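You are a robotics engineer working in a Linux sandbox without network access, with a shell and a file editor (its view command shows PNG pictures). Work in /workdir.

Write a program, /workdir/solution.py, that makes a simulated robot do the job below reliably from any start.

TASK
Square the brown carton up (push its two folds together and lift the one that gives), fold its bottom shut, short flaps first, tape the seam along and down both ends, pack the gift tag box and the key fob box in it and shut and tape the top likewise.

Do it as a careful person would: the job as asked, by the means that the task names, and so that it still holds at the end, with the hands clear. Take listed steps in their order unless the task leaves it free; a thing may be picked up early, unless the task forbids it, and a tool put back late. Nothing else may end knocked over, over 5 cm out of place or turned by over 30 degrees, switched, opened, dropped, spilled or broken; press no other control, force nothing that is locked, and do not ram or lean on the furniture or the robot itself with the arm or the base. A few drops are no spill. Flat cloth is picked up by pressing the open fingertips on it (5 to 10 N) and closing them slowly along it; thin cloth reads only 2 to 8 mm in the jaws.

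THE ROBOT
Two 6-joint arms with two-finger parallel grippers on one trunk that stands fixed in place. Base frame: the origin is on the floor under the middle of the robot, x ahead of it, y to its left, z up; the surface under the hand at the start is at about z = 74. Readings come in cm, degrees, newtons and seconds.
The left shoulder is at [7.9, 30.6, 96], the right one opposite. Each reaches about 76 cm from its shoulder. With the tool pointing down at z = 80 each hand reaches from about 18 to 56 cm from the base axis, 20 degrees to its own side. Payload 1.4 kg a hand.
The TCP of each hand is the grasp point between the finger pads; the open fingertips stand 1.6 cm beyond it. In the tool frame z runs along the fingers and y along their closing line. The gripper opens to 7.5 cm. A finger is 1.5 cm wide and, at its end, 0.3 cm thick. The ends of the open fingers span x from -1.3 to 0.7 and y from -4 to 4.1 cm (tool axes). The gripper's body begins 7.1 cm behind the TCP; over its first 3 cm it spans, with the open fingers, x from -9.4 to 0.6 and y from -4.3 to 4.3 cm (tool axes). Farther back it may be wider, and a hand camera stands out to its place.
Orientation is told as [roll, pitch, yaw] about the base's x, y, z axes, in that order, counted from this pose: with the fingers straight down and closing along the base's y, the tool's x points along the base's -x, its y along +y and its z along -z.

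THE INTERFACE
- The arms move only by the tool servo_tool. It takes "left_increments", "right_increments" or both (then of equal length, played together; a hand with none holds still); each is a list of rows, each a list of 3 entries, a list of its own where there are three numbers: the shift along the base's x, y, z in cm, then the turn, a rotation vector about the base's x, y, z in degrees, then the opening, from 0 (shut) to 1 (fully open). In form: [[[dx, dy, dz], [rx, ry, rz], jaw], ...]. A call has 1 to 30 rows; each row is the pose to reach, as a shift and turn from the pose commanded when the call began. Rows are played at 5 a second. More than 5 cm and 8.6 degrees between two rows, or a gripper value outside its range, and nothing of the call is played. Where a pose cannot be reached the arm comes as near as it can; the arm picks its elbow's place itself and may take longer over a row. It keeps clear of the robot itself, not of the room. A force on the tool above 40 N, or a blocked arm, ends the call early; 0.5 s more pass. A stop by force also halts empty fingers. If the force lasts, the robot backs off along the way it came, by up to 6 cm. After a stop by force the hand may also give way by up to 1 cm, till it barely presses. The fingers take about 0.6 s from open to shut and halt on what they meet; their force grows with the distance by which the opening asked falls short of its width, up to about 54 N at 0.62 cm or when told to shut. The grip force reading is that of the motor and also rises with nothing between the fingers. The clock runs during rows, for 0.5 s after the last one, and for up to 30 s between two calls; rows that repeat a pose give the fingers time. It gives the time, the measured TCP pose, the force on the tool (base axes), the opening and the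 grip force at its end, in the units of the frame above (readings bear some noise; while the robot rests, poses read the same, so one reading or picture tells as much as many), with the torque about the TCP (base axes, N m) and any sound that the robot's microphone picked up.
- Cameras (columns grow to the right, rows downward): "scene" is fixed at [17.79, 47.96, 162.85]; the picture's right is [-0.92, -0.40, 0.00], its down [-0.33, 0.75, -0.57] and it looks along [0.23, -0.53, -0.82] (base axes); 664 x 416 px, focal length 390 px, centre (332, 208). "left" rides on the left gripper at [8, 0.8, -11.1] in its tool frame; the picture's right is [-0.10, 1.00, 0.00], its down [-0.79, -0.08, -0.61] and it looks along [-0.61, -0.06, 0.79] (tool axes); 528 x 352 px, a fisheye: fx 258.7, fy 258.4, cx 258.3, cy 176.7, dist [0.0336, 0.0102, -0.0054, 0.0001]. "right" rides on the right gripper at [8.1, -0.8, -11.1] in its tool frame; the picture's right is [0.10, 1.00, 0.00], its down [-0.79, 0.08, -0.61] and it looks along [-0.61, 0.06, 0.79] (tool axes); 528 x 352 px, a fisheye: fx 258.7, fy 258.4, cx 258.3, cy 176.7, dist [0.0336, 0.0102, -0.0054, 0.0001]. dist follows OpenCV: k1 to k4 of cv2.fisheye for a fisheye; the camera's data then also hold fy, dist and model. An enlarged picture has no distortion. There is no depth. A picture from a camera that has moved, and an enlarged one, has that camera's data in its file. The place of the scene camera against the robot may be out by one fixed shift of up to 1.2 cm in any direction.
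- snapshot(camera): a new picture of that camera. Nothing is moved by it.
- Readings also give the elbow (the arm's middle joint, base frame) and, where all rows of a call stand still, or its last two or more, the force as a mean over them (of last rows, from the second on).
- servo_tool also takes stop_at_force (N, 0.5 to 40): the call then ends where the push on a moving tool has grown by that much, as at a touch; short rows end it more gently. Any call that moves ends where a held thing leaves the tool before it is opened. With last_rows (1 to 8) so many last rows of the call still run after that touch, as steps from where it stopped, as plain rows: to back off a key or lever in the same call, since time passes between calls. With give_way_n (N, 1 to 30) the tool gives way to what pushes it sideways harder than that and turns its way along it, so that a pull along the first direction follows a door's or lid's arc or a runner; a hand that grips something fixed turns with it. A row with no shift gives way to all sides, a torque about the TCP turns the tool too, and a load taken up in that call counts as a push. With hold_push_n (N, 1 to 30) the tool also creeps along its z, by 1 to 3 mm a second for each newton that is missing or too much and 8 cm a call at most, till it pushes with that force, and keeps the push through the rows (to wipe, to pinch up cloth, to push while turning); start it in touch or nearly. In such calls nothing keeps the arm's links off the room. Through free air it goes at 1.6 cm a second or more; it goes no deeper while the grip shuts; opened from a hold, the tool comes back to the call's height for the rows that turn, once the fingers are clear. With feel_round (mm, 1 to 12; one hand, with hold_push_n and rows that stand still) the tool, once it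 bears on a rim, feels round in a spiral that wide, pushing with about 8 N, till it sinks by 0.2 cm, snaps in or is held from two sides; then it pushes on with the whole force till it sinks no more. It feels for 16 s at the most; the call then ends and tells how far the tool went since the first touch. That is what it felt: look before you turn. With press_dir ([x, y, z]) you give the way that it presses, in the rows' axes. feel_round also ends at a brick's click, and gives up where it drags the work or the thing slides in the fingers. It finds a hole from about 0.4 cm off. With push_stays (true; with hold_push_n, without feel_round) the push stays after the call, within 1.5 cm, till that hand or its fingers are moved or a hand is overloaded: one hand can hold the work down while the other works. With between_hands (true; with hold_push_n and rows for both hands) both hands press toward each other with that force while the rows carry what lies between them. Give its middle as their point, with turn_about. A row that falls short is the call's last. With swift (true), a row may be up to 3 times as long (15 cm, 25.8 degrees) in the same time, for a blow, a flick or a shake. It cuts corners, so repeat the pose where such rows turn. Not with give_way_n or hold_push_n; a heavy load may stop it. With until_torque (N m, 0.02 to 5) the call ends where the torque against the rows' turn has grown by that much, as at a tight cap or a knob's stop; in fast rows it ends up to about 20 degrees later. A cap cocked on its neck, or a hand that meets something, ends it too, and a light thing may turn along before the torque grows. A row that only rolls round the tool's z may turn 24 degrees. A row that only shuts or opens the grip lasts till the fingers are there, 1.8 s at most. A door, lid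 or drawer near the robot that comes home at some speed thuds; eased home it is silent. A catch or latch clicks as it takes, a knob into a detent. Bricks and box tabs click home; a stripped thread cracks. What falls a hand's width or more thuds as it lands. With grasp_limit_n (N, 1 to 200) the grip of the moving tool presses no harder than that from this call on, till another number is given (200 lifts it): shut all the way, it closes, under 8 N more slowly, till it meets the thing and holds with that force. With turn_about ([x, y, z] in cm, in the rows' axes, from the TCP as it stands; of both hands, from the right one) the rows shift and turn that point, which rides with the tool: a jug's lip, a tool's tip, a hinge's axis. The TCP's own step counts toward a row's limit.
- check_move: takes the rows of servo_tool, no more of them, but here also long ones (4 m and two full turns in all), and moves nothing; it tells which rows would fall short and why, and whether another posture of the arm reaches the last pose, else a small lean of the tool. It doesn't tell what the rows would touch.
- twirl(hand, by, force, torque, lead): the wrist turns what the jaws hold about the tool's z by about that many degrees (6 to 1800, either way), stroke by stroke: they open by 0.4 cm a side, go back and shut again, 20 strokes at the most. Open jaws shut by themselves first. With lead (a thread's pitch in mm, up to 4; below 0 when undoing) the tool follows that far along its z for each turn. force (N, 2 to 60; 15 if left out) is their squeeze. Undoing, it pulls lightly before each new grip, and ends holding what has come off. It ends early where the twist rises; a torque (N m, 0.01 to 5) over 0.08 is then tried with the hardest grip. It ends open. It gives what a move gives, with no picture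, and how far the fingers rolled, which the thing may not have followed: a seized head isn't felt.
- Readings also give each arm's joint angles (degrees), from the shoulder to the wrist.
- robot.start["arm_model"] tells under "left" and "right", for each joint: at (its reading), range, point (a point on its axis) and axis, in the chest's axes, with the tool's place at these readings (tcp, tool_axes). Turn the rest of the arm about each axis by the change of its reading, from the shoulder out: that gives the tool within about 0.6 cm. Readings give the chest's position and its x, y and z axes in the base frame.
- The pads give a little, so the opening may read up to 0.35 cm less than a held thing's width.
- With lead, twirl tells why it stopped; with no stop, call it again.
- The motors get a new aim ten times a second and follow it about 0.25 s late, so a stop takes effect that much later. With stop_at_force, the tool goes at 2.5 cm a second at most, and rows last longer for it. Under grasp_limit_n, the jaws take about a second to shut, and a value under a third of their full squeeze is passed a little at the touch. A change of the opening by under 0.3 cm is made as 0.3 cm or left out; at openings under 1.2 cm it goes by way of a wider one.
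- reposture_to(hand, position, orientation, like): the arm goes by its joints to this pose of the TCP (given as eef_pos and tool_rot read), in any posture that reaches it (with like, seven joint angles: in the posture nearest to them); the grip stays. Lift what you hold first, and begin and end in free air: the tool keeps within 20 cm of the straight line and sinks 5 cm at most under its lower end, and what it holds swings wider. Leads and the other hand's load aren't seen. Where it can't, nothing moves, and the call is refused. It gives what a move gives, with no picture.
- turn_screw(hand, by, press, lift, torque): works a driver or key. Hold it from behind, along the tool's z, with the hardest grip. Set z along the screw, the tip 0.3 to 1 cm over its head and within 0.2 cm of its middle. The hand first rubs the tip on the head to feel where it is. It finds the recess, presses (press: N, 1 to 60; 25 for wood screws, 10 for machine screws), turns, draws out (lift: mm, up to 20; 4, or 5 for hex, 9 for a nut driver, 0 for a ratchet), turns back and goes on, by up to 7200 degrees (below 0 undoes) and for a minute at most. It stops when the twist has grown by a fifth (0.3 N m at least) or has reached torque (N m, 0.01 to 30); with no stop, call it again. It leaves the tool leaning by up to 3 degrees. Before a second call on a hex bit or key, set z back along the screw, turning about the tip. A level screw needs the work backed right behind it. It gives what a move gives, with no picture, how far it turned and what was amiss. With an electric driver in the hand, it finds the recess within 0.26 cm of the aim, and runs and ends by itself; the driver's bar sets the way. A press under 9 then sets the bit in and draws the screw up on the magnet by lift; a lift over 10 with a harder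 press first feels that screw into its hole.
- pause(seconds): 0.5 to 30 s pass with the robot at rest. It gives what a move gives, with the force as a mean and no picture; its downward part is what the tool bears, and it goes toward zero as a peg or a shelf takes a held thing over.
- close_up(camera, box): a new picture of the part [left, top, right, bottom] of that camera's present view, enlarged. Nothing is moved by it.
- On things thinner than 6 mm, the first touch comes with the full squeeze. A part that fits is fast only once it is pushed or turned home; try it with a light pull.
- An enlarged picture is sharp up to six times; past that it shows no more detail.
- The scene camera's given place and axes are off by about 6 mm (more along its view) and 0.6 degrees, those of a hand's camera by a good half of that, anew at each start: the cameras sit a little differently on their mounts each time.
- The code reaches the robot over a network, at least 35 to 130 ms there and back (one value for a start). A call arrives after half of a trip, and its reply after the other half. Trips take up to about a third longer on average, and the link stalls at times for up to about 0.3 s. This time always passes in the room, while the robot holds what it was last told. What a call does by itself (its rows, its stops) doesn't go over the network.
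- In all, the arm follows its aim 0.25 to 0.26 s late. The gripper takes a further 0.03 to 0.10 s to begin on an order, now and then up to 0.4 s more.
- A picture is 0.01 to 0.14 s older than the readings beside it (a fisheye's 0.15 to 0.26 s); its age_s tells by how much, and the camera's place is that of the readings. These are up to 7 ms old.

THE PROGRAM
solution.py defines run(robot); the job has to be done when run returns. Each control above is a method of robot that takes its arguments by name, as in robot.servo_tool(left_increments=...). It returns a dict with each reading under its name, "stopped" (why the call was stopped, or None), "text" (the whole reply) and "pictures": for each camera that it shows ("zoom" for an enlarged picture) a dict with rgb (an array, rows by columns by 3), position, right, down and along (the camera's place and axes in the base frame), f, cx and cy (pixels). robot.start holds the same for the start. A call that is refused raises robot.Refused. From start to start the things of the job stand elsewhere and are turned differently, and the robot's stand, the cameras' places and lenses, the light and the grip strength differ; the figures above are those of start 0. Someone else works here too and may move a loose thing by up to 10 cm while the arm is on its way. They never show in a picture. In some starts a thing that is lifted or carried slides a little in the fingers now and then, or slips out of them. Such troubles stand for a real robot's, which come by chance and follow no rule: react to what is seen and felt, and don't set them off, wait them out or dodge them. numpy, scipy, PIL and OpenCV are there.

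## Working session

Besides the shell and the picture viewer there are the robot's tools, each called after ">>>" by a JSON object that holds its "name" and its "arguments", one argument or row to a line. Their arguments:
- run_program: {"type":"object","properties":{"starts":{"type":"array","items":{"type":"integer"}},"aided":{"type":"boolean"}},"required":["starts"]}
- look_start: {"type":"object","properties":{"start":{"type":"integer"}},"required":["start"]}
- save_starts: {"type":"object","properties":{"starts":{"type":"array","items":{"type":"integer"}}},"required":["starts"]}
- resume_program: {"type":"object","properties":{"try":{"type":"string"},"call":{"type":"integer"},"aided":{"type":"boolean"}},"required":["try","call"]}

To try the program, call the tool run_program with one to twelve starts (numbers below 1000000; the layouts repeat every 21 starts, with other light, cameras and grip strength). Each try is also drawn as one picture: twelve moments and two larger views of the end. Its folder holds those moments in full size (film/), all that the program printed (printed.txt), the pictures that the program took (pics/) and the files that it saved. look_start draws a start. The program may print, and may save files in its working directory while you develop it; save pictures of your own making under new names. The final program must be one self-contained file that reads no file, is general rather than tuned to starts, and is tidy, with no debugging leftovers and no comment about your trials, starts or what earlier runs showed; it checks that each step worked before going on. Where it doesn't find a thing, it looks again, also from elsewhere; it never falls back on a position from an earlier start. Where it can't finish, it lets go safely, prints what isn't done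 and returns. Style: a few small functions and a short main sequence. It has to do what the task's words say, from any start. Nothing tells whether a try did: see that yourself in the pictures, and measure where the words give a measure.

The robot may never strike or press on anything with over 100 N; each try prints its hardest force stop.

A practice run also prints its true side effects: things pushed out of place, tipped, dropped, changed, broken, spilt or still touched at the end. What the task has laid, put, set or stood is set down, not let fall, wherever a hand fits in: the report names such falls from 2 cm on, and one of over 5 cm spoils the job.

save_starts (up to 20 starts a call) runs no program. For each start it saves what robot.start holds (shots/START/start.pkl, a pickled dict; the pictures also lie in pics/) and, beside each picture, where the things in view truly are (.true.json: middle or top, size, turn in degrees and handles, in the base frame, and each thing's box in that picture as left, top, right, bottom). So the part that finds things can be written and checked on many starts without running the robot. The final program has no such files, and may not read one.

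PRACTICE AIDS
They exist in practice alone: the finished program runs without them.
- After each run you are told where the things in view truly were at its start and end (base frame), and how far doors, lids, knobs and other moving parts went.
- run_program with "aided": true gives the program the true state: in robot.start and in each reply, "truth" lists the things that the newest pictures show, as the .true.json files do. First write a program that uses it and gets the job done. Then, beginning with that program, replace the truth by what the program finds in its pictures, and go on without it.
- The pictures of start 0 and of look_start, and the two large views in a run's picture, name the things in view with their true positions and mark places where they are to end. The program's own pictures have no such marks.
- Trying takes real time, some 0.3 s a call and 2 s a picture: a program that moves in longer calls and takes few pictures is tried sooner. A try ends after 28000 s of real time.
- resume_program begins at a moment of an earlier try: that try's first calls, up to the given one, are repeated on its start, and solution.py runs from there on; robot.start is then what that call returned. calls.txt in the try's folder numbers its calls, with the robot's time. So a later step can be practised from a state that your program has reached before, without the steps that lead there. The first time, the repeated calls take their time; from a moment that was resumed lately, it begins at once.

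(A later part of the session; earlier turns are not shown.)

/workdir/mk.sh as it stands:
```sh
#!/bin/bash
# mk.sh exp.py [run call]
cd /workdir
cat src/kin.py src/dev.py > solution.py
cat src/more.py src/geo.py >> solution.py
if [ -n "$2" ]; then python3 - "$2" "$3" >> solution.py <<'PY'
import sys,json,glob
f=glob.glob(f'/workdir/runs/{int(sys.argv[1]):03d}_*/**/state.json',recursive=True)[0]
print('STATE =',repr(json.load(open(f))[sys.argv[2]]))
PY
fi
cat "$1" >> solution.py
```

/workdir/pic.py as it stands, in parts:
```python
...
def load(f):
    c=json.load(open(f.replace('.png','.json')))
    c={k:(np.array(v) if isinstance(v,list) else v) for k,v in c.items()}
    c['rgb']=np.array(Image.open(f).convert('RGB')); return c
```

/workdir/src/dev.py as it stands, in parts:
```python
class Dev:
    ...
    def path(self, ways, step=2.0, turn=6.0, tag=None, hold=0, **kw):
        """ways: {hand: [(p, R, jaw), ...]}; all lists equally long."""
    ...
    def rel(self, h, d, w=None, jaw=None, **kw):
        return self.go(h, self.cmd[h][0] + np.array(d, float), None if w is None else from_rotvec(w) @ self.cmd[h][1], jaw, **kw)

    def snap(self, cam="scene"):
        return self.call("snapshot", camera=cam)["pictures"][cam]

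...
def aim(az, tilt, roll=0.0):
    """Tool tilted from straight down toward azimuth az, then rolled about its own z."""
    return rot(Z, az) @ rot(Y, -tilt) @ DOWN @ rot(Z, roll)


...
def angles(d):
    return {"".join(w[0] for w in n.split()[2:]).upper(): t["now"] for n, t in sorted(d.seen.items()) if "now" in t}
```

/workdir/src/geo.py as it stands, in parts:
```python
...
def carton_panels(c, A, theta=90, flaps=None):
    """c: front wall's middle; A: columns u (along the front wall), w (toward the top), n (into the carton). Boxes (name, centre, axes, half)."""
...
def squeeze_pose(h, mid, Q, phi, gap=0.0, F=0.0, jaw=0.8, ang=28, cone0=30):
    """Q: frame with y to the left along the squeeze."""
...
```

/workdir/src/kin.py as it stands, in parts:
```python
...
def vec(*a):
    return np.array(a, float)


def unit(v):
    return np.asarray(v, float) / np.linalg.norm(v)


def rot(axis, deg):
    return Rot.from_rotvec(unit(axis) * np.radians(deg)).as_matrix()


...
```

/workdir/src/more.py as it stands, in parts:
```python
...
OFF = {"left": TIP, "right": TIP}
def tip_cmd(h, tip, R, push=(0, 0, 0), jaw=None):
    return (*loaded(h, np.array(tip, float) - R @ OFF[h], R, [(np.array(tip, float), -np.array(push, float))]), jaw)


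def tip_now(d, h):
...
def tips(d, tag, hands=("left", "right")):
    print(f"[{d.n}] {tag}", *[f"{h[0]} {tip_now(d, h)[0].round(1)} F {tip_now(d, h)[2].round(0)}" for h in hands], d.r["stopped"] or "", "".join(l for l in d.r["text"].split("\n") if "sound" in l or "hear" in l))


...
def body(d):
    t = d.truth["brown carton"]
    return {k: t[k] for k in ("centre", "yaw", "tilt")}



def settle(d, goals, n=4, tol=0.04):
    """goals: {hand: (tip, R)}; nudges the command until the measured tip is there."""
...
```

```bash
cd /workdir; head -22 runs/033_start6/printed.txt; grep -n "" runs/030_start6/printed.txt | head -30
```

```text
    [('left wall', [45.5, 4.3, 81.8]), ('right wall', [43.5, -18.0, 81.8]), ('back top flap', [53.3, -8.5, 89.4]), ('back bottom flap', [35.6, -6.9, 89.4])] 83.5
[91] grip l [45.4  4.4 82.3] F [-1.  9.  1.] r [ 43.6 -18.1  82.3] F [-2. -9.  1.]  
    [('left wall', [46.0, 4.1, 81.9]), ('right wall', [43.9, -18.2, 81.9]), ('back top flap', [53.8, -7.9, 89.5]), ('back bottom flap', [36.1, -6.3, 89.5])] 89.8
[92] phi 0 l [45.4  4.5 82.5] F [ 0.  8. -0.] r [ 43.4 -18.   82.7] F [-1. -7. -0.]  
    [('left wall', [46.0, 4.1, 82.1]), ('right wall', [43.8, -18.1, 82.2]), ('back top flap', [53.9, -7.9, 89.6]), ('back bottom flap', [36.2, -6.1, 90.0])] 89.6
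[93] phi 5 l [45.3  4.6 83.4] F [ 1.  7. -0.] r [ 43.3 -17.8  83.5] F [-1. -7.  1.]  
    [('left wall', [45.7, 4.3, 82.9]), ('right wall', [43.5, -18.0, 82.9]), ('back top flap', [54.2, -7.7, 89.7]), ('back bottom flap', [36.6, -6.0, 91.4])] 90.1
[94] phi 10 l [45.   4.9 84.3] F [ 1.  7. -0.] r [ 43.  -17.5  84.6] F [-1. -7.  0.]  
    [('left wall', [45.3, 4.6, 83.9]), ('right wall', [43.2, -17.7, 83.9]), ('back top flap', [54.4, -7.4, 89.8]), ('back bottom flap', [37.0, -5.8, 93.1])] 90.6
[95] phi 15 l [44.6  5.  85. ] F [ 1.  7. -1.] r [ 42.9 -17.5  85.4] F [-2. -8.  1.]  
    [('left wall', [44.9, 4.7, 84.6]), ('right wall', [43.1, -17.6, 84.6]), ('back top flap', [54.5, -7.3, 89.9]), ('back bottom flap', [37.3, -5.9, 94.2])] 90.1
[96] phi 20 l [44.5  5.3 86. ] F [ 1.  7. -0.] r [ 42.8 -17.2  86.2] F [-1. -8.  0.]  
    [('left wall', [45.2, 4.9, 84.9]), ('right wall', [43.1, -17.3, 85.2]), ('back top flap', [54.8, -7.1, 89.9]), ('back bottom flap', [37.8, -5.4, 94.9])] 90.5
[97] phi 30 l [44.   5.7 87.2] F [ 1.  7. -1.] r [ 42.6 -16.7  87.8] F [-1. -8.  1.]  
    [('left wall', [43.6, 5.2, 81.9]), ('right wall', [41.4, -17.0, 81.9]), ('back top flap', [51.4, -6.4, 89.5]), ('back bottom flap', [33.7, -4.7, 89.5])] 92.4
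[98] phi 40 l [43.6  6.2 88.3] F [ 1.  6. -1.] r [ 42.3 -16.3  88.9] F [-1. -7.  1.]  
    [('left wall', [43.6, 5.4, 81.8]), ('right wall', [41.4, -16.9, 81.9]), ('back top flap', [51.4, -6.2, 89.5]), ('back bottom flap', [33.7, -4.4, 89.5])] 93.4
[99] phi 50 l [42.9  6.5 89.3] F [0. 7. 0.] r [ 42.  -15.7  89.5] F [-0. -7.  1.]  
    [('left wall', [43.4, 5.6, 81.8]), ('right wall', [41.5, -16.7, 81.9]), ('back top flap', [51.3, -5.7, 89.5]), ('back bottom flap', [33.6, -4.1, 89.5])] 94.6
[100] phi 60 l [41.7  5.2 90.5] F [0. 1. 0.] r [ 41.3 -13.9  90.3] F [-0. -1.  0.]  
    [('left wall', [43.4, 6.8, 81.8]), ('right wall', [41.7, -15.5, 81.8]), ('back top flap', [51.5, -3.9, 89.4]), ('back bottom flap', [33.8, -2.6, 89.4])] 98.6
[101] phi 70 l [41.3  5.4 90.6] F [ 1. -1.  0.] r [ 41.5 -13.1  90.7] F [ 0. -1.  1.]  
1:    [('left wall', [44.8, 5.0, 81.9]), ('right wall', [42.5, -17.3, 81.9]), ('back top flap', [52.5, -7.1, 89.5]), ('back bottom flap', [34.8, -5.3, 89.5])] 89.6
2:[84] z 82.5 l [44.6  5.4 82.2] F [ 1.  5. -0.] r [ 42.  -17.2  82.4] F [-2. -6.  1.]  
3:    [('left wall', [44.9, 5.0, 81.9]), ('right wall', [42.4, -17.3, 82.0]), ('back top flap', [52.5, -7.1, 89.6]), ('back bottom flap', [34.9, -5.2, 89.7])] 89.6
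4:[85] z 83 l [44.5  5.4 82.5] F [ 1.  5. -1.] r [ 41.9 -17.1  82.7] F [-2. -6.  1.]  
5:    [('left wall', [44.8, 5.0, 82.1]), ('right wall', [42.3, -17.3, 82.2]), ('back top flap', [52.5, -7.2, 89.7]), ('back bottom flap', [34.9, -5.1, 90.0])] 89.6
6:[86] z 84 l [44.4  5.4 83.6] F [-0.  6. -0.] r [ 42.  -17.1  83.7] F [-1. -5. -0.]  
7:    [('left wall', [44.6, 5.0, 83.2]), ('right wall', [42.4, -17.2, 83.3]), ('back top flap', [52.5, -7.1, 90.8]), ('back bottom flap', [34.8, -5.3, 91.1])] 89.4
8:[87] z 85 l [44.4  5.4 84.5] F [ 0.  6. -0.] r [ 42.  -17.1  84.7] F [-1. -5. -0.]  
9:    [('left wall', [44.7, 5.0, 84.1]), ('right wall', [42.4, -17.2, 84.3]), ('back top flap', [52.5, -7.1, 91.7]), ('back bottom flap', [34.9, -5.2, 92.1])] 89.4
10:[91] phi 5 l [44.4  5.4 86.3] F [ 1.  5. -1.] r [ 41.9 -17.1  86.7] F [-1. -5. -1.]  
11:    [('left wall', [44.6, 5.0, 86.0]), ('right wall', [42.2, -17.2, 86.2]), ('back top flap', [53.0, -7.1, 92.7]), ('back bottom flap', [35.5, -5.3, 94.7])] 89.3
12:[92] phi 10 l [44.2  5.  86.8] F [ 1.  4. -0.] r [ 42.2 -17.   87.3] F [-0. -5.  0.]  
13:    [('left wall', [44.7, 4.7, 81.9]), ('right wall', [43.1, -17.1, 86.6]), ('back top flap', [52.8, -7.0, 91.9]), ('back bottom flap', [35.0, -5.7, 91.9])] 75.4
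14:[93] phi 20 l [43.7  4.3 87.3] F [0. 2. 0.] r [ 41.4 -16.2  87.2] F [-1. -2. -0.]  
15:    [('left wall', [44.6, 4.5, 81.8]), ('right wall', [44.3, -16.3, 89.8]), ('back top flap', [53.3, -6.7, 93.4]), ('back bottom flap', [35.6, -6.5, 93.4])] 62.7
```

```bash
cd /workdir; cat exp/e9.py exp/e10.py | head -70; cat runs/016_start6/calls.txt | head -20 | cut -c1-200
```

```text
def run(robot):
    d = Dev(robot)
    d.snap()
    t = d.truth["brown carton inside"]; u = rot(Z, t["yaw"]) @ X
    c = np.array(t["top"]) + np.cross(Z, u) * 4.45; c[2] = 74.3
    d.mem["c"], d.mem["u"] = c, u
    best = {}
    for h, az, p in (("left", -90, c - u * 12), ("right", 85, c + u * 27)):
        for roll in (-90, 90):
            R = aim(az, 52, roll)
            print(h, roll, ik(h, tcp_for(p, R), R), R[:, 0])
    RL, RR = aim(-90, 52, -90), aim(85, 52, 90)
    if RL[0, 0] > 0: RL, RR = aim(-90, 52, 90), aim(85, 52, -90)
    d.mem["RL"], d.mem["RR"] = RL, RR
    L = c - u * 11.0; H = c + u * 11.0
    d.path({"left": [tip_cmd("left", L - u * 1.5 + Z * 14, RL, jaw=0), tip_cmd("left", L - u * 1.5 + Z * 1.5, RL)],
            "right": [tip_cmd("right", H + u * 17 + Z * 12, RR, jaw=0), tip_cmd("right", H + u * 17 + Z * 1.5, RR)]})
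    d.path({"left": [tip_cmd("left", L - u * 1.5, RL), tip_cmd("left", L - u * 1.5, RL, [0, 0, -4])],
            "right": [tip_cmd("right", H + u * 17, RR), tip_cmd("right", H + u * 17, RR, [0, 0, -4])]}, step=0.5); tips(d, "table")
    zl, zr = tip_now(d, "left")[0][2], tip_now(d, "right")[0][2]
    L[2], H[2] = zl + 0.15, zr + 0.6
    d.mem["L"], d.mem["H"] = L, H
    d.path({"left": [tip_cmd("left", L - u * 1.5 + Z * .3, RL), tip_cmd("left", L - u * 1.5, RL)], "right": [tip_cmd("right", H + u * 17 + Z * .3, RR), tip_cmd("right", H + u * 17, RR)]}, step=0.5); tips(d, "off")
    d.path({"left": [tip_cmd("left", L - u * 0.3, RL)], "right": [tip_cmd("right", H + u * 15.3, RR)]}, step=0.5); tips(d, f"in")
    d.snap("right"); d.snap("left")
    for F in (4, 8, 12, 16, 20, 25, 30):
        d.path({"left": [tip_cmd("left", L - u * 0.3, RL, u * F)], "right": [tip_cmd("right", H + u * 15.3, RR, -u * F)]}, step=0.5); tips(d, f"push {F}")
        print(angles(d).get("LW"), d.r["left_force"], d.r["right_force"])
        if d.r["stopped"]: break
    d.snap("right"); d.snap("left"); d.snap()

def run(robot):
    d = Dev(robot)
    B = d.truth["key fob box"]
    b = np.array(B["centre"]) + Z * 1.0
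    R = rot(Y, -20) @ aim(-90, 0)
    print(ik("left", b, R), ik("left", b + vec(8, 4, 0), R))
    R = tool_axes(aim(-10, 22)[:, 2], y=X)
    if margin("left", b, R) < 0: R = R @ rot(Z, 180)
    print(ik("left", b, R))
    tpath(d, {"left": [(b + Z * 10, R, 1), (b, R, 1)]})
    d.go("left", jaw=0, hold=4, grasp_limit_n=12)
    tpath(d, {"left": [(b + Z * 2, R), (b + vec(7, 5, 2), R), (b + vec(7, 5, 0.2), R)]})
    d.go("left", jaw=1, hold=4, grasp_limit_n=200)
    tpath(d, {"left": [(b + vec(5, 5, 10), R)]})
    d.snap(); d.tell("fob")
    t = d.truth["brown carton inside"]; u = rot(Z, t["yaw"]) @ X
    c = np.array(t["top"]) + np.cross(Z, u) * 4.45; c[2] = 74.3
    d.mem["c"], d.mem["u"] = c, u
    RL, RR = aim(-90, 52, -90), aim(85, 52, 90)
    d.mem["RL"], d.mem["RR"] = RL, RR
    L = c - u * 11.0; H = c + u * 11.0
    d.path({"left": [tip_cmd("left", L - u * 1.5 + Z * 14, RL, jaw=0), tip_cmd("left", L - u * 1.5 + Z * 1.5, RL)],
            "right": [tip_cmd("right", H + u * 17 + Z * 12, RR, jaw=0), tip_cmd("right", H + u * 17 + Z * 1.5, RR)]})
    d.path({"left": [tip_cmd("left", L - u * 1.5, RL), tip_cmd("left", L - u * 1.5, RL, [0, 0, -4])],
            "right": [tip_cmd("right", H + u * 17, RR), tip_cmd("right", H + u * 17, RR, [0, 0, -4])]}, step=0.5); tips(d, "table")
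    zl, zr = tip_now(d, "left")[0][2], tip_now(d, "right")[0][2]
    L[2], H[2] = zl, zr
    d.mem["L"], d.mem["H"] = L, H
    d.snap("right"); d.snap("left")
    L, H = L + Z * 0.05, H + Z * 0.2
    d.path({"left": [tip_cmd("left", L - u * 1.5 + Z * .3, RL), tip_cmd("left", L - u * 1.5, RL)], "right": [tip_cmd("right", H + u * 17 + Z * .3, RR), tip_cmd("right", H + u * 17, RR)]}, step=0.5); tips(d, "off")
    d.path({"left": [tip_cmd("left", L - u * 0.0, RL)], "right": [tip_cmd("right", H + u * 14.7, RR)]}, step=0.5); tips(d, f"in")
    for F in (2, 4, 8, 12, 16, 20, 25, 30):
        d.path({"left": [tip_cmd("left", L - u * 0.0, RL, u * F - Z)], "right": [tip_cmd("right", H + u * 14.7, RR, -u * F)]}, step=0.5); tips(d, f"push {F}")
        print(angles(d).get("LW"), d.r["left_force"], d.r["right_force"])
        if d.r["stopped"] or np.linalg.norm(tip_now(d, "left")[0] - tip_now(d, "right")[0]) < 35: break
    d.snap("right"); d.snap("left"); d.snap()
1 5.8 s servo_tool
2 8.8 s servo_tool
3 12.2 s servo_tool
4 14.8 s servo_tool
5 14.9 s snapshot
6 20.5 s servo_tool
7 26.3 s servo_tool
8 28.6 s servo_tool
9 30.6 s servo_tool
10 32.5 s servo_tool
11 32.6 s snapshot
12 38.5 s servo_tool
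13 40.7 s servo_tool
14 40.8 s snapshot
15 40.9 s snapshot
16 42.8 s servo_tool
17 44.4 s servo_tool
18 45.5 s servo_tool
19 46.5 s servo_tool
20 47.8 s servo_tool
```

```bash
cd /workdir; cat > exp/e20.py <<'EOF'

def run(robot):
    d = Dev(robot)
    h = "right"
    p = vec(42, -38, 74)
    for name, R, jaw, corner in (("straight", aim(0, 0), .8, vec(0, 0, 1.6)), ("slant22", aim(0, 22), .8, vec(-.7, 0, 1.6)), ("back15", aim(0, -15), .8, vec(.65, 0, 1.6)),
                         ("slant22 shut", aim(0, 22), 0, vec(-.7, 0, 1.6)), ("side 30 shut", aim(0, 30, 90), 0, vec(0, 0, 1.6)), ("straight shut", aim(0, 0), 0, vec(0, 0, 1.6))):
        OFF[h] = corner
        d.path({h: [tip_cmd(h, p + Z * 4, R, jaw=jaw)]}, hold=2)
        d.path({h: [tip_cmd(h, p + Z * .5, R), tip_cmd(h, p, R, -Z * 8)]}, step=0.7); tips(d, name, [h])
        for dy in (1.5, 3, 4.5):
            d.path({h: [tip_cmd(h, p + Y * dy, R, -Z * 8)]}, step=0.5); tips(d, f"  {dy} {p[1] + dy}", [h])
        d.rel(h, Z * 4)
EOF
./mk.sh exp/e20.py 16 10
```

```text
(no output)
```

>>> {"name": "resume_program", "arguments": {
  "try": "runs/016_start6",
  "call": 10,
  "aided": true
}}

```text
start 6: the program ran to its end; ended at 96 s after 36 calls; force stops 0; side effects: none; picture: runs/034_start6/film.png
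truly, at the start (base frame, cm): brown carton middle [51.2, -11.2, 74.2], turned -90.0 degrees; gift tag box middle [60.7, 9.0, 77.7], turned -160.0 degrees; brown carton inside top [46.7, -11.2, 81.8], turned -90.0 degrees; key fob box middle [51.6, 20.3, 77.0], turned -180.0 degrees; brown carton back bottom flap middle [42.3, -26.2, 75.1], turned to 0.0 degrees (shut 90.0, open 0.0); blue tape gun middle [52.2, -50.2, 76.9], turned 0.0 degrees; brown carton back wall middle [51.2, -26.2, 75.1], turned to 178.0 degrees (shut 90.0, open 0.0)
truly, at the end (base frame, cm): brown carton middle [43.4, -4.6, 74.2], turned -93.0 degrees; gift tag box middle [60.7, 9.1, 77.7], turned -160.0 degrees; brown carton inside top [38.9, -4.3, 81.8], turned -93.0 degrees; key fob box middle [61.9, 24.5, 77.0], turned 179.0 degrees; brown carton right wall middle [42.4, -23.1, 74.4], turned to 2.0 degrees (shut 90.0, open 0.0); brown carton right bottom flap middle [33.9, -22.6, 74.4], turned to -0.0 degrees (shut 90.0, open 0.0); brown carton back wall middle [42.5, -19.5, 75.1], turned to 178.0 degrees (shut 90.0, open 0.0); brown carton back bottom flap middle [33.7, -19.0, 75.1], turned to 0.0 degrees (shut 90.0, open 0.0); brown carton back top flap middle [51.4, -20.0, 75.1], turned to 0.0 degrees (shut 90.0, open 0.0); blue tape gun middle [52.2, -50.2, 76.9], turned 0.0 degrees; brown carton left top flap middle [52.0, -1.5, 74.8], turned to -0.2 degrees (shut 90.0, open 0.0); brown carton front bottom flap middle [34.5, -4.1, 74.2], turned to 0.1 degrees (shut 90.0, open 0.0); yellow t-shirt middle [85.4, 22.3, 76.2], its own corners (two of the hem, then the upper outer ends) [[80.3, 20.0, 74.3], [85.8, 22.9, 74.2], [88.6, 16.1, 74.1], [81.0, 33.8, 74.1]], the middle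 of its top edge [89.9, 25.8, 74.2], 22% lying open; brown carton front top flap middle [52.2, -5.1, 74.2], turned to 0.1 degrees (shut 90.0, open 0.0); brown carton left wall middle [43.6, -1.1, 74.8], turned to 2.0 degrees (shut 90.0, open 0.0); brown carton left bottom flap middle [35.1, -0.6, 74.8], turned to 0.0 degrees (shut 90.0, open 0.0)
truly, parts that move: brown carton back bottom flap turns from 90 (shut) to 0 (open) degrees: 0 at the start, 0 to 0 on the way, 0 at the end; brown carton back wall turns from 90 (shut) to 0 (open) degrees: 178 at the start, 178 to 178 on the way, 178 at the end; brown carton front bottom flap turns from 90 (shut) to 0 (open) degrees: 0.1 at the start, 0.1 to 0.1 on the way, 0.1 at the end; brown carton left wall turns from 90 (shut) to 0 (open) degrees: 2 at the start, 2 to 2 on the way, 2 at the end; brown carton left bottom flap turns from 90 (shut) to 0 (open) degrees: 0 at the start, 0 to 0 on the way, 0 at the end; brown carton front top flap turns from 90 (shut) to 0 (open) degrees: 0.1 at the start, 0.1 to 0.1 on the way, 0.1 at the end; brown carton left top flap turns from 90 (shut) to 0 (open) degrees: -0.2 at the start, -0.2 to -0.2 on the way, -0.2 at the end; brown carton back top flap turns from 90 (shut) to 0 (open) degrees: 0 at the start, 0 to 0 on the way, 0 at the end
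[12] straight r [ 42.  -37.9  74. ] F [0. 0. 8.]  
[13]   1.5 -36.5 r [ 42.  -37.7  74.1] F [-0. -2.  8.]  
[14]   3 -35.0 r [ 42.  -37.6  74.2] F [-0. -4.  8.]  
[15]   4.5 -33.5 r [ 42.2 -36.9  74.3] F [-0. -5.  8.]  
[18] slant22 r [ 41.7 -38.   74.3] F [-2.  0. 12.]  
[19]   1.5 -36.5 r [ 41.7 -37.7  74.3] F [-2. -1. 13.]  
[20]   3 -35.0 r [ 41.7 -37.6  74.5] F [-3. -3. 13.]  
[21]   4.5 -33.5 r [ 41.6 -37.5  74.7] F [-3. -6. 13.]  
[24] back15 r [ 42.4 -38.   74.4] F [1. 0. 9.]  
[25]   1.5 -36.5 r [ 42.4 -37.7  74.4] F [ 1. -1. 10.]  
[26]   3 -35.0 r [ 42.5 -37.6  74.6] F [ 0. -3. 10.]  
[27]   4.5 -33.5 r [ 42.5 -37.3  74.7] F [ 0. -5. 10.]  
[30] slant22 shut r [ 41.6 -37.8  74.3] F [-2.  0. 12.]  
[31]   1.5 -36.5 r [ 41.7 -37.7  74.3] F [-2. -2. 11.]  
[32]   3 -35.0 r [ 41.7 -37.6  74.3] F [-2. -4. 10.]  
[33]   4.5 -33.5 r [ 41.7 -37.2  74.3] F [-1. -7.  9.]  
[36] side 30 shut r [ 41.  -37.8  73.8] F [-4. -1. 12.]  
[37]   1.5 -36.5 r [ 41.  -37.7  73.7] F [-6. -3. 15.]  
[38]   3 -35.0 r [ 41.  -37.6  73.8] F [-8. -5. 18.]  
[39]   4.5 -33.5 r [ 41.  -37.5  73.8] F [-10.  -7.  20.]  
[42] straight shut r [ 42.1 -38.   74. ] F [0. 0. 8.]  
[43]   1.5 -36.5 r [ 42.1 -37.9  74. ] F [-0. -2.  8.]  
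[44]   3 -35.0 r [ 42.1 -37.8  74. ] F [-0. -5.  7.]  
[45]   4.5 -33.5 r [ 42.3 -36.8  74. ] F [-0. -6.  7.]
```

```bash
cd /workdir; cat > exp/e21.py <<'EOF'

def run(robot):
    d = Dev(robot)
    d.snap()
    h = "right"
    q = vec(43, 2, 74.7)
    d.path({"left": [tip_cmd("left", q + Z * 12, aim(-40, 20), jaw=0), tip_cmd("left", q + Z * 1, aim(-40, 20)), tip_cmd("left", q, aim(-40, 20), -Z * 15)]}); tips(d, "pin", ["left"])
    p = vec(43, -25, 74.8)
    for name, R, jaw, corner in (("straight", aim(0, 0), .8, vec(0, 0, 1.6)), ("slant22", aim(0, 22), .8, vec(-.7, 0, 1.6)),
                         ("slant22 shut", aim(0, 22), 0, vec(-.7, 0, 1.6))):
        OFF[h] = corner
        d.path({h: [tip_cmd(h, p + Z * 4, R, jaw=jaw)]}, hold=2)
        d.path({h: [tip_cmd(h, p + Z * .5, R), tip_cmd(h, p, R, -Z * 6)]}, step=0.7); tips(d, name, [h])
        for dy in (1.5, 3, 4.5, 6):
            d.path({h: [tip_cmd(h, p + Y * dy, R, -Z * 6)]}, step=0.5); tips(d, f"  {dy} {p[1] + dy}", [h]); print(body(d))
        d.rel(h, Z * 4)
EOF
./mk.sh exp/e21.py 16 10
```

```text
(no output)
```

>>> {"name": "resume_program", "arguments": {
  "try": "runs/016_start6",
  "call": 10,
  "aided": true
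}}

```text
start 6: the program ran to its end; ended at 36 s after 2 calls; force stops 0; side effects: none; picture: runs/035_start6/film.png
truly, at the start (base frame, cm): brown carton middle [51.2, -11.2, 74.2], turned -90.0 degrees; gift tag box middle [60.7, 9.0, 77.7], turned -160.0 degrees; brown carton inside top [46.7, -11.2, 81.8], turned -90.0 degrees; key fob box middle [51.6, 20.3, 77.0], turned -180.0 degrees; brown carton back bottom flap middle [42.3, -26.2, 75.1], turned to 0.0 degrees (shut 90.0, open 0.0); blue tape gun middle [52.2, -50.2, 76.9], turned 0.0 degrees; brown carton back wall middle [51.2, -26.2, 75.1], turned to 178.0 degrees (shut 90.0, open 0.0)
truly, at the end (base frame, cm): brown carton middle [43.4, -4.6, 74.2], turned -93.0 degrees; gift tag box middle [60.7, 9.1, 77.7], turned -160.0 degrees; brown carton inside top [38.9, -4.3, 81.8], turned -93.0 degrees; key fob box middle [61.9, 24.5, 77.0], turned 179.0 degrees; brown carton front bottom flap middle [34.5, -4.1, 74.2], turned to 0.1 degrees (shut 90.0, open 0.0); brown carton back wall middle [42.5, -19.5, 75.1], turned to 178.0 degrees (shut 90.0, open 0.0); brown carton left wall middle [43.6, -1.1, 74.8], turned to 2.0 degrees (shut 90.0, open 0.0); brown carton left bottom flap middle [35.1, -0.6, 74.8], turned to 0.0 degrees (shut 90.0, open 0.0); brown carton back bottom flap middle [33.7, -19.0, 75.1], turned to 0.0 degrees (shut 90.0, open 0.0); brown carton front top flap middle [52.2, -5.1, 74.2], turned to 0.1 degrees (shut 90.0, open 0.0); brown carton left top flap middle [52.0, -1.5, 74.8], turned to -0.2 degrees (shut 90.0, open 0.0); brown carton back top flap middle [51.4, -20.0, 75.1], turned to 0.0 degrees (shut 90.0, open 0.0); blue tape gun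 middle [52.2, -50.2, 76.9], turned 0.0 degrees
truly, parts that move: brown carton back bottom flap turns from 90 (shut) to 0 (open) degrees: 0 at the start, 0 to 0 on the way, 0 at the end; brown carton back wall turns from 90 (shut) to 0 (open) degrees: 178 at the start, 178 to 178 on the way, 178 at the end; brown carton front bottom flap turns from 90 (shut) to 0 (open) degrees: 0.1 at the start, 0.1 to 0.1 on the way, 0.1 at the end; brown carton left wall turns from 90 (shut) to 0 (open) degrees: 2 at the start, 2 to 2 on the way, 2 at the end; brown carton left bottom flap turns from 90 (shut) to 0 (open) degrees: 0 at the start, 0 to 0 on the way, 0 at the end; brown carton front top flap turns from 90 (shut) to 0 (open) degrees: 0.1 at the start, 0.1 to 0.1 on the way, 0.1 at the end; brown carton left top flap turns from 90 (shut) to 0 (open) degrees: -0.2 at the start, -0.2 to -0.2 on the way, -0.2 at the end; brown carton back top flap turns from 90 (shut) to 0 (open) degrees: 0 at the start, 0 to 0 on the way, 0 at the end
SHORT 12 ['left hand out of reach, approached as far as the arm can: row 13 (row 13: the arm would meet the other arm; short by 0.5 cm and 1.0 degrees)']
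```

```bash
cd /workdir; python3 -c "
import json
s=json.load(open('runs/016_start6/state.json'))['10']; print(s['p'],s['R'])
s=json.load(open('runs/035_start6/state.json'))['12']; print(s['p'],s['R'])
"
```

```text
{'left': [57.09, 24.73, 88.32], 'right': [39.01, -10.33, 82.56]} {'left': [[0.03126615017419643, 0.9232446766376052, 0.3829382390328869], [0.9949050304311042, 0.007991582284086751, -0.10049932853248367], [-0.09584575252022393, 0.38412940745655033, -0.9182909070936679]], 'right': [[-0.972122555877618, -0.030568773200057617, 0.23247211974559637], [-0.03564611591786959, 0.9992082462294832, -0.017670175069028446], [-0.23174790349415733, -0.025464303879033284, -0.9724425322115539]]}
{'left': [43.89, 4.07, 88.68], 'right': [39.03, -10.32, 82.59]} {'left': [[-0.6496905654475134, 0.7132062510726319, 0.2631330701364095], [0.6704286553446145, 0.7007250763100531, -0.24394627589508888], [-0.3583679495453004, 0.017922356463157763, -0.9334083789411283]], 'right': [[-0.9717168707096899, -0.030524368710287377, 0.23416785879579213], [-0.03563124011806977, 0.999209874468207, -0.017607995140804102], [-0.2334453638559054, -0.025453677142380716, -0.972036713511437]]}
```

View /workdir/runs/035_start6/film/11_36s.png

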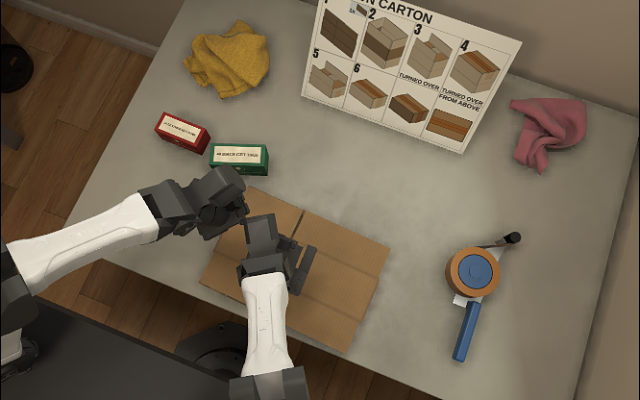

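```bash
cd /workdir; sed -i 's/^    q = vec(43, 2, 74.7)/    q = vec(43, 2, 74.7); d.rel(h, vec(0, -18, 3))/' exp/e21.py; ./mk.sh exp/e21.py 16 10
```

```text
(no output)
```

>>> {"name": "resume_program", "arguments": {
  "try": "runs/016_start6",
  "call": 10,
  "aided": true
}}

```text
start 6: the program ran to its end; ended at 71 s after 24 calls; force stops 0; side effects: carton left is still touched; picture: runs/036_start6/film.png
truly, at the start (base frame, cm): brown carton middle [51.2, -11.2, 74.2], turned -90.0 degrees; gift tag box middle [60.7, 9.0, 77.7], turned -160.0 degrees; brown carton inside top [46.7, -11.2, 81.8], turned -90.0 degrees; key fob box middle [51.6, 20.3, 77.0], turned -180.0 degrees; brown carton back bottom flap middle [42.3, -26.2, 75.1], turned to 0.0 degrees (shut 90.0, open 0.0); blue tape gun middle [52.2, -50.2, 76.9], turned 0.0 degrees; brown carton back wall middle [51.2, -26.2, 75.1], turned to 178.0 degrees (shut 90.0, open 0.0)
truly, at the end (base frame, cm): brown carton middle [43.3, -4.5, 74.2], turned -93.0 degrees; gift tag box middle [60.7, 9.1, 77.7], turned -160.0 degrees; brown carton inside top [38.9, -4.2, 81.8], turned -93.0 degrees; key fob box middle [61.9, 24.5, 77.0], turned 179.0 degrees; brown carton left wall middle [43.5, -1.0, 74.8], turned to 2.0 degrees (shut 90.0, open 0.0); brown carton back wall middle [42.5, -19.4, 75.1], turned to 178.0 degrees (shut 90.0, open 0.0); brown carton back bottom flap middle [33.6, -18.9, 75.1], turned to 0.0 degrees (shut 90.0, open 0.0); brown carton left bottom flap middle [35.1, -0.5, 74.8], turned to 0.0 degrees (shut 90.0, open 0.0); brown carton front bottom flap middle [34.5, -4.0, 74.2], turned to 0.1 degrees (shut 90.0, open 0.0); brown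 carton left top flap middle [52.0, -1.5, 74.8], turned to -0.2 degrees (shut 90.0, open 0.0); brown carton back top flap middle [51.3, -19.9, 75.1], turned to 0.0 degrees (shut 90.0, open 0.0); brown carton front top flap middle [52.2, -5.0, 74.2], turned to 0.1 degrees (shut 90.0, open 0.0); blue tape gun middle [52.2, -50.2, 76.9], turned 0.0 degrees
truly, parts that move: brown carton back bottom flap turns from 90 (shut) to 0 (open) degrees: 0 at the start, 0 to 0 on the way, 0 at the end; brown carton back wall turns from 90 (shut) to 0 (open) degrees: 178 at the start, 178 to 178 on the way, 178 at the end; brown carton front bottom flap turns from 90 (shut) to 0 (open) degrees: 0.1 at the start, 0.1 to 0.1 on the way, 0.1 at the end; brown carton left wall turns from 90 (shut) to 0 (open) degrees: 2 at the start, 2 to 2 on the way, 2 at the end; brown carton left bottom flap turns from 90 (shut) to 0 (open) degrees: 0 at the start, 0 to 0 on the way, 0 at the end; brown carton front top flap turns from 90 (shut) to 0 (open) degrees: 0.1 at the start, 0.1 to 0.1 on the way, 0.1 at the end; brown carton left top flap turns from 90 (shut) to 0 (open) degrees: -0.2 at the start, -0.2 to -0.2 on the way, -0.2 at the end; brown carton back top flap turns from 90 (shut) to 0 (open) degrees: 0 at the start, 0 to 0 on the way, 0 at the end
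[13] pin l [42.   2.5 74.5] F [-1.  1. 16.]  
[15] straight r [ 43.1 -25.1  75.2] F [-0. -0.  8.]  
[16]   1.5 -23.5 r [ 43.1 -24.9  75.3] F [ 0. -2.  8.]  
{'centre': [43.4, -4.6, 74.2], 'yaw': -93.0, 'tilt': 0}
[17]   3 -22.0 r [ 43.1 -24.8  75.5] F [ 0. -4.  9.]  
{'centre': [43.4, -4.6, 74.2], 'yaw': -93.0, 'tilt': 0}
[18]   4.5 -20.5 r [ 43.1 -23.3  75.6] F [ 0. -5.  9.]  
{'centre': [43.4, -4.5, 74.2], 'yaw': -93.0, 'tilt': 0}
[19]   6 -19.0 r [ 43.1 -22.3  75.6] F [ 0. -5.  9.]  
{'centre': [43.4, -4.5, 74.2], 'yaw': -93.0, 'tilt': 0}
[22] slant22 r [ 43.  -24.9  75.5] F [-2. -0. 12.]  
[23]   1.5 -23.5 r [ 42.9 -24.7  75.6] F [-3. -2. 13.]  
{'centre': [43.4, -4.5, 74.2], 'yaw': -93.0, 'tilt': 0}
[24]   3 -22.0 r [ 42.9 -24.7  75.7] F [-3. -4. 14.]  
{'centre': [43.4, -4.5, 74.2], 'yaw': -93.0, 'tilt': 0}
[25]   4.5 -20.5 r [ 42.9 -24.3  75.9] F [-3. -6. 15.]  
{'centre': [43.4, -4.5, 74.2], 'yaw': -93.0, 'tilt': 0}
[26]   6 -19.0 r [ 43.  -23.5  76. ] F [-2. -7. 15.]  
{'centre': [43.4, -4.5, 74.2], 'yaw': -93.0, 'tilt': 0}
[29] slant22 shut r [ 43.  -25.   75.5] F [-2. -0. 12.]  
[30]   1.5 -23.5 r [ 43.  -24.8  75.5] F [-2. -2. 12.]  
{'centre': [43.4, -4.5, 74.2], 'yaw': -93.0, 'tilt': 0}
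[31]   3 -22.0 r [ 43.  -24.7  75.5] F [-2. -4. 12.]  
{'centre': [43.4, -4.5, 74.2], 'yaw': -93.0, 'tilt': 0}
[32]   4.5 -20.5 r [ 43.  -24.3  75.5] F [-1. -6. 11.]  
{'centre': [43.4, -4.5, 74.2], 'yaw': -93.0, 'tilt': 0}
[33]   6 -19.0 r [ 43.1 -23.2  75.5] F [-1. -7. 12.]  
{'centre': [43.4, -4.5, 74.2], 'yaw': -93.0, 'tilt': 0}
```

```bash
cd /workdir
python3 - <<'EOF'
import json,glob,numpy as np
for s in range(20):
    T={}
    for f in glob.glob(f'/workdir/shots/{s}/pics/*.true.json'):
        for t in json.load(open(f))['things']: T[t['name']]=t
    o=[]
    for n in ('brown carton','gift tag box','key fob box','blue tape gun'):
        t=T.get(n) or next((v for k,v in T.items() if 'tape gun' in k and 'gun' in n),None)
        o.append('-' if t is None else f"{t['centre'][0]:5.1f} {t['centre'][1]:6.1f} {t['yaw']:5.0f}")
    print(s,' | '.join(o))
EOF
```

```text
0  45.4  -25.7  -101 |  63.6   -5.3   -51 |  57.7    8.7    59 | -
1  44.4  -16.6  -104 |  51.8    1.7    69 |  52.6   12.9  -109 |  47.1  -56.3     0
2  52.4  -11.4   -90 |  65.0   11.3   -63 |  49.6   19.3  -171 | -
3  48.5   -6.5   -76 |  51.5   14.9    88 |  45.7   25.8   -95 |  54.3  -45.0    16
4  46.0  -15.9   -81 |  52.9    2.1   -98 |  57.4   15.0   171 | -
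5 - |  51.6   -2.6    21 |  54.5   11.8  -142 | -
6  51.2  -11.2   -90 |  60.7    9.0  -160 |  51.6   20.3  -180 |  52.2  -50.2     0
7  53.6   -9.2   -95 |  53.3   11.4  -111 |  44.0   24.4   152 |  49.0  -44.9   -18
8  55.9  -33.8  -107 |  62.0   -7.2   -52 |  50.9    6.1   172 | -
9  49.3  -11.2   -78 |  54.9    7.3   107 |  53.9   21.0    62 | -
10  45.4   -6.0   -45 |  55.5   14.9   -72 |  39.4   26.7    91 | -
11  45.8  -21.6   -86 |  51.4   -4.2  -108 |  52.7   10.5   145 | -
12  47.9  -15.3   -79 |  63.3   -0.5    82 |  51.3   10.9   -20 | -
13  45.3  -11.9   -90 |  62.5    8.4   -69 |  48.1   21.5  -135 |  59.5  -46.9   -22
14  53.4  -17.6  -114 |  58.2    3.5   -94 |  60.5   15.1    65 |  56.0  -55.1    25
15  46.3  -16.1  -107 |  55.7    4.8   -92 |  57.9   16.3   -48 |  55.5  -56.7     8
16  39.5   -4.8   -89 |  51.8   11.9   -81 |  34.3   26.5  -155 |  43.1  -43.8    17
17  47.9   -5.7   -85 |  53.7   12.8  -113 |  55.2   25.8  -150 | -
18  47.7   -9.4   -93 |  58.6    9.8    88 |  41.9   20.6   -88 | -
19  46.3  -16.8   -88 |  57.0    0.8   -85 |  49.4   13.2     4 | -
```

View /workdir/shots/13/pics/000_scene.png

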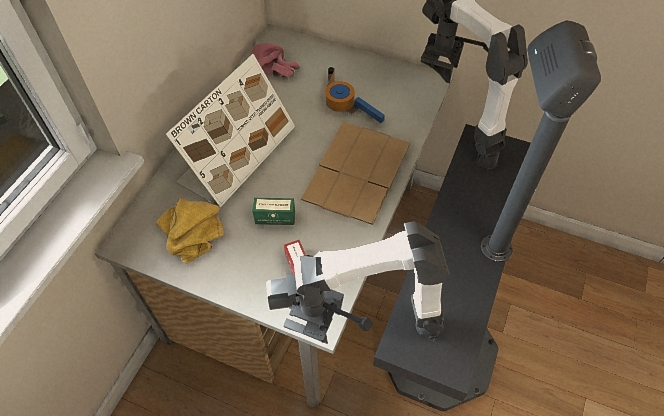

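```bash
cd /workdir; cat >> src/geo.py <<'EOF'


NAMES = {"F": "brown carton", "R": "brown carton right wall", "B": "brown carton back wall", "L": "brown carton left wall"}
for _s, _n in (("F", "front"), ("R", "right"), ("B", "back"), ("L", "left")):
    NAMES[_s + "BF"], NAMES[_s + "TF"] = f"brown carton {_n} bottom flap", f"brown carton {_n} top flap"


def true_carton(d, show=True):
    """Middle of the tube, axes (u, w, n), shear angle and flap angles from the newest truth."""
    S = d.seen
    now = lambda k: S[NAMES[k]]["now"]
    th = [now(k) if k != "B" else 180 - now(k) for k in "LRB" if NAMES[k] in S]
    theta = th[0] if th else d.mem.get("theta", 90)
    d.mem["theta"] = theta
    flaps = {k: now(k) for k in NAMES if len(k) == 3 and NAMES[k] in S}
    B = carton_panels(np.zeros(3), np.eye(3), theta, flaps)
    mid = np.mean([b[1] for b in B if len(b[0]) == 1], 0)
    M = np.array([b[1] - mid for b in B if NAMES[b[0]] in S]); P = np.array([S[NAMES[b[0]]]["centre"] for b in B if NAMES[b[0]] in S])
    A = Rot.align_vectors(P - P.mean(0), M - M.mean(0))[0].as_matrix()
    c = P.mean(0) - A @ M.mean(0)
    if show:
        print(f"   [{d.n}] carton", c.round(1), "u", A[:, 0], "w", A[:, 1], "th", theta, {k: v for k, v in flaps.items() if abs(v) > 2}, "res", np.abs(M @ A.T + c - P).max().round(2), len(P))
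    return c, A, theta, flaps


def square_up(d):
    t = d.truth["brown carton inside"]; u = rot(Z, t["yaw"]) @ X; v = np.cross(Z, u)
    c = np.array(t["top"]) + v * 4.45; c[2] = 74.3
    TL = TR = 35
    base = rot(Z, t["yaw"] + 90) @ aim(0, 0)
    RL, RR = rot(v, -TL) @ base, rot(v, TR) @ base
    L = c - u * 11.0; H = c + u * 11.0
    d.path({"left": [tip_cmd("left", L - u * 1.5 + Z * 14, RL, jaw=0), tip_cmd("left", L - u * 1.5 + Z * 1.5, RL)],
            "right": [tip_cmd("right", H + u * 16.5 + Z * 14, RR, jaw=0), tip_cmd("right", H + u * 16.5 + Z * 1.5, RR)]})
    d.path({"left": [tip_cmd("left", L - u * 1.5, RL), tip_cmd("left", L - u * 1.5, RL, [0, 0, -5])],
            "right": [tip_cmd("right", H + u * 16.5, RR), tip_cmd("right", H + u * 16.5, RR, [0, 0, -5])]}, step=0.5); tips(d, "table")
    L[2], H[2] = tip_now(d, "left")[0][2], tip_now(d, "right")[0][2] + 0.5
    d.path({"left": [tip_cmd("left", L - u * 1.5 + Z * .4, RL)], "right": [tip_cmd("right", H + u * 16.5 + Z * .4, RR)]}, step=0.5)
    off = settle(d, {"left": (L - u * 1 + Z * 0.05, RL), "right": (H + u * 16, RR)})
    d.path({"left": [tip_cmd("left", L + u * 0.6 + off["left"], RL, -Z)], "right": [tip_cmd("right", H + u * 14.4 + off["right"], RR)]}, step=0.3); tips(d, f"in")
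    L, H = tip_now(d, "left")[0], tip_now(d, "right")[0] - u * 15
    def way(t, F, tl=TL, tr=TR, r=15):
        a = np.radians(t)
        p = H + u * (r * np.cos(a)) + Z * r * np.sin(a)
        n = unit(p - L)
        return tip_cmd("left", L, rot(v, -tl) @ base, n * F - Z * 2), tip_cmd("right", p, rot(v, tr) @ base, -n * F)
    def at(*ws):
        ws = [way(*w) for w in ws]
        d.path({"left": [w[0] for w in ws], "right": [w[1] for w in ws]}, step=0.7, turn=4); tips(d, "arc")
        print(angles(d).get("LW"))
        return angles(d).get("LW")
    at((0, 6))
    for F in (9, 15, 18, 21, 24, 27, 30):
        if at((5, F)) > 3.5: break
    else:
        raise SystemExit
    at((8, F * .8), (12, 8, TL, TR - 4), (18, 6, TL, TR - 8), (30, 5, TL, 20), (45, 4, TL, 15), (60, 3, TL, 10), (75, 3, 40, 10), (90, 3, 45, 10))
    at(*[(t, 0, 58, 10, 14.3) for t in (90, 100, 110, 120, 130, 137)])
    at(*[(t, 0, 58, 10, 14.3) for t in (130, 120, 110, 100, 90, 80, 70)])
    d.path({"left": [(d.cmd["left"][0] - u * 3 + Z * 1, None), (d.cmd["left"][0] - u * 3 + Z * 8, None)], "right": [(d.cmd["right"][0] + u * 2, None), (d.cmd["right"][0] + u * 3, None)]})
EOF
cat > exp/e22.py <<'EOF'
SID = 13
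def run(robot):
    d = Dev(robot)
    d.mem["sc"] = {k: v for k, v in robot.start["pictures"]["scene"].items() if k != "rgb"}
    square_up(d)
    d.snap(); c, A, th, fl = true_carton(d)
    both = lambda *a, **k: {h: [squeeze_pose(h, *a, cone0=33, ang=22, **k)] for h in ("left", "right")}
    yaw = np.degrees(np.arctan2(A[1, 1], A[0, 1]))
    Q = rot(Z, yaw)
    d.path(both(c + Z * 2, Q, 0, gap=4)); d.path(both(c, Q, 0, gap=2), step=1)
    d.path(both(c, Q, 0, F=8), step=0.7); tips(d, "grip"); true_carton(d)
    m2 = vec(41, -3, 0)
    for phi in (0, 10, 20, 30, 40, 50, 60, 70, 80, 90):
        p = c + (m2 - c) * phi / 90; p[2] = 75.2 + 7.85 * np.cos(np.radians(phi)) + 12.65 * np.sin(np.radians(phi))
        d.path(both(p, rot(Z, yaw * (1 - phi / 90)), phi, F=8), step=0.7, turn=4); tips(d, f"phi {phi}")
        if abs(true_carton(d)[2] - 90) > 8: return
    p[2] = 86.6
    d.path(both(p, np.eye(3), 90, F=8), step=0.5); tips(d, "down"); true_carton(d)
    d.path(both(p, np.eye(3), 90, gap=1.5), step=0.7); tips(d, "off")
    d.snap(); true_carton(d)
EOF
./mk.sh exp/e22.py
```

```text
(no output)
```

>>> {"name": "run_program", "arguments": {
  "starts": [13],
  "aided": true
}}

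```text
start 13: the program crashed; ended at 0 s after 0 calls; force stops 0; side effects: none; picture: runs/037_start13/film.png
truly, at the start (base frame, cm): brown carton middle [45.3, -11.9, 74.2], turned -90.0 degrees; gift tag box middle [62.5, 8.4, 77.7], turned -69.0 degrees; brown carton inside top [40.9, -11.9, 81.8], turned -90.0 degrees; key fob box middle [48.1, 21.5, 77.0], turned -135.0 degrees; brown carton back bottom flap middle [36.4, -26.9, 75.1], turned to 0.0 degrees (shut 90.0, open 0.0); brown carton back wall middle [45.3, -26.9, 75.1], turned to 178.0 degrees (shut 90.0, open 0.0); brown carton back top flap middle [54.2, -27.0, 75.1], turned to 0.0 degrees (shut 90.0, open 0.0); blue tape gun middle [59.5, -46.9, 76.9], turned -22.0 degrees
truly, at the end (base frame, cm): brown carton middle [45.3, -11.9, 74.2], turned -90.0 degrees; gift tag box middle [62.5, 8.4, 77.7], turned -69.0 degrees; brown carton inside top [40.9, -11.9, 81.8], turned -90.0 degrees; key fob box middle [48.1, 21.5, 77.0], turned -135.0 degrees; brown carton back bottom flap middle [36.4, -26.9, 75.1], turned to 0.0 degrees (shut 90.0, open 0.0); brown carton back wall middle [45.3, -26.9, 75.1], turned to 178.0 degrees (shut 90.0, open 0.0); brown carton back top flap middle [54.2, -27.0, 75.1], turned to 0.0 degrees (shut 90.0, open 0.0); blue tape gun middle [59.5, -46.9, 76.9], turned -22.0 degrees
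truly, parts that move: brown carton back bottom flap turns from 90 (shut) to 0 (open) degrees: 0 at the start, 0 to 0 on the way, 0 at the end; brown carton back wall turns from 90 (shut) to 0 (open) degrees: 178 at the start, 178 to 178 on the way, 178 at the end; brown carton back top flap turns from 90 (shut) to 0 (open) degrees: 0 at the start, 0 to 0 on the way, 0 at the end
Traceback (most recent call last):
  File "solution.py", line 543, in run
    square_up(d)
    ~~~~~~~~~^^^
  File "solution.py", line 512, in square_up
    "right": [tip_cmd("right", H + u * 16.5 + Z * 14, RR, jaw=0), tip_cmd("right", H + u * 16.5 + Z * 1.5, RR)]})
              ~~~~~~~^^^^^^^^^^^^^^^^^^^^^^^^^^^^^^^^^^^^^^^^^^^
  File "solution.py", line 375, in tip_cmd
    return (*loaded(h, np.array(tip, float) - R @ OFF[h], R, [(np.array(tip, float), -np.array(push, float))]), jaw)
             ~~~~~~^^^^^^^^^^^^^^^^^^^^^^^^^^^^^^^^^^^^^^^^^^^^^^^^^^^^^^^^^^^^^^^^^^^^^^^^^^^^^^^^^^^^^^^^^^^
  File "solution.py", line 340, in loaded
    assert np.all(qc > LIMITS[:, 0]) and np.all(qc < LIMITS[:, 1]), ("limit", qc)
           ^^^^^^^^^^^^^^^^^^^^^^^^^^^^^^^^^^^^^^^^^^^^^^^^^^^^^^^
AssertionError: ('limit', array([-23.86,  58.79,  43.24,  93.74, -30.2 , -29.96]))
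```

```bash
cd /workdir; sed -i 's/H + u \* 16.5 + Z \* 14/H + u * 15.5 + Z * 6/' src/geo.py; ./mk.sh exp/e22.py
```

```text
(no output)
```

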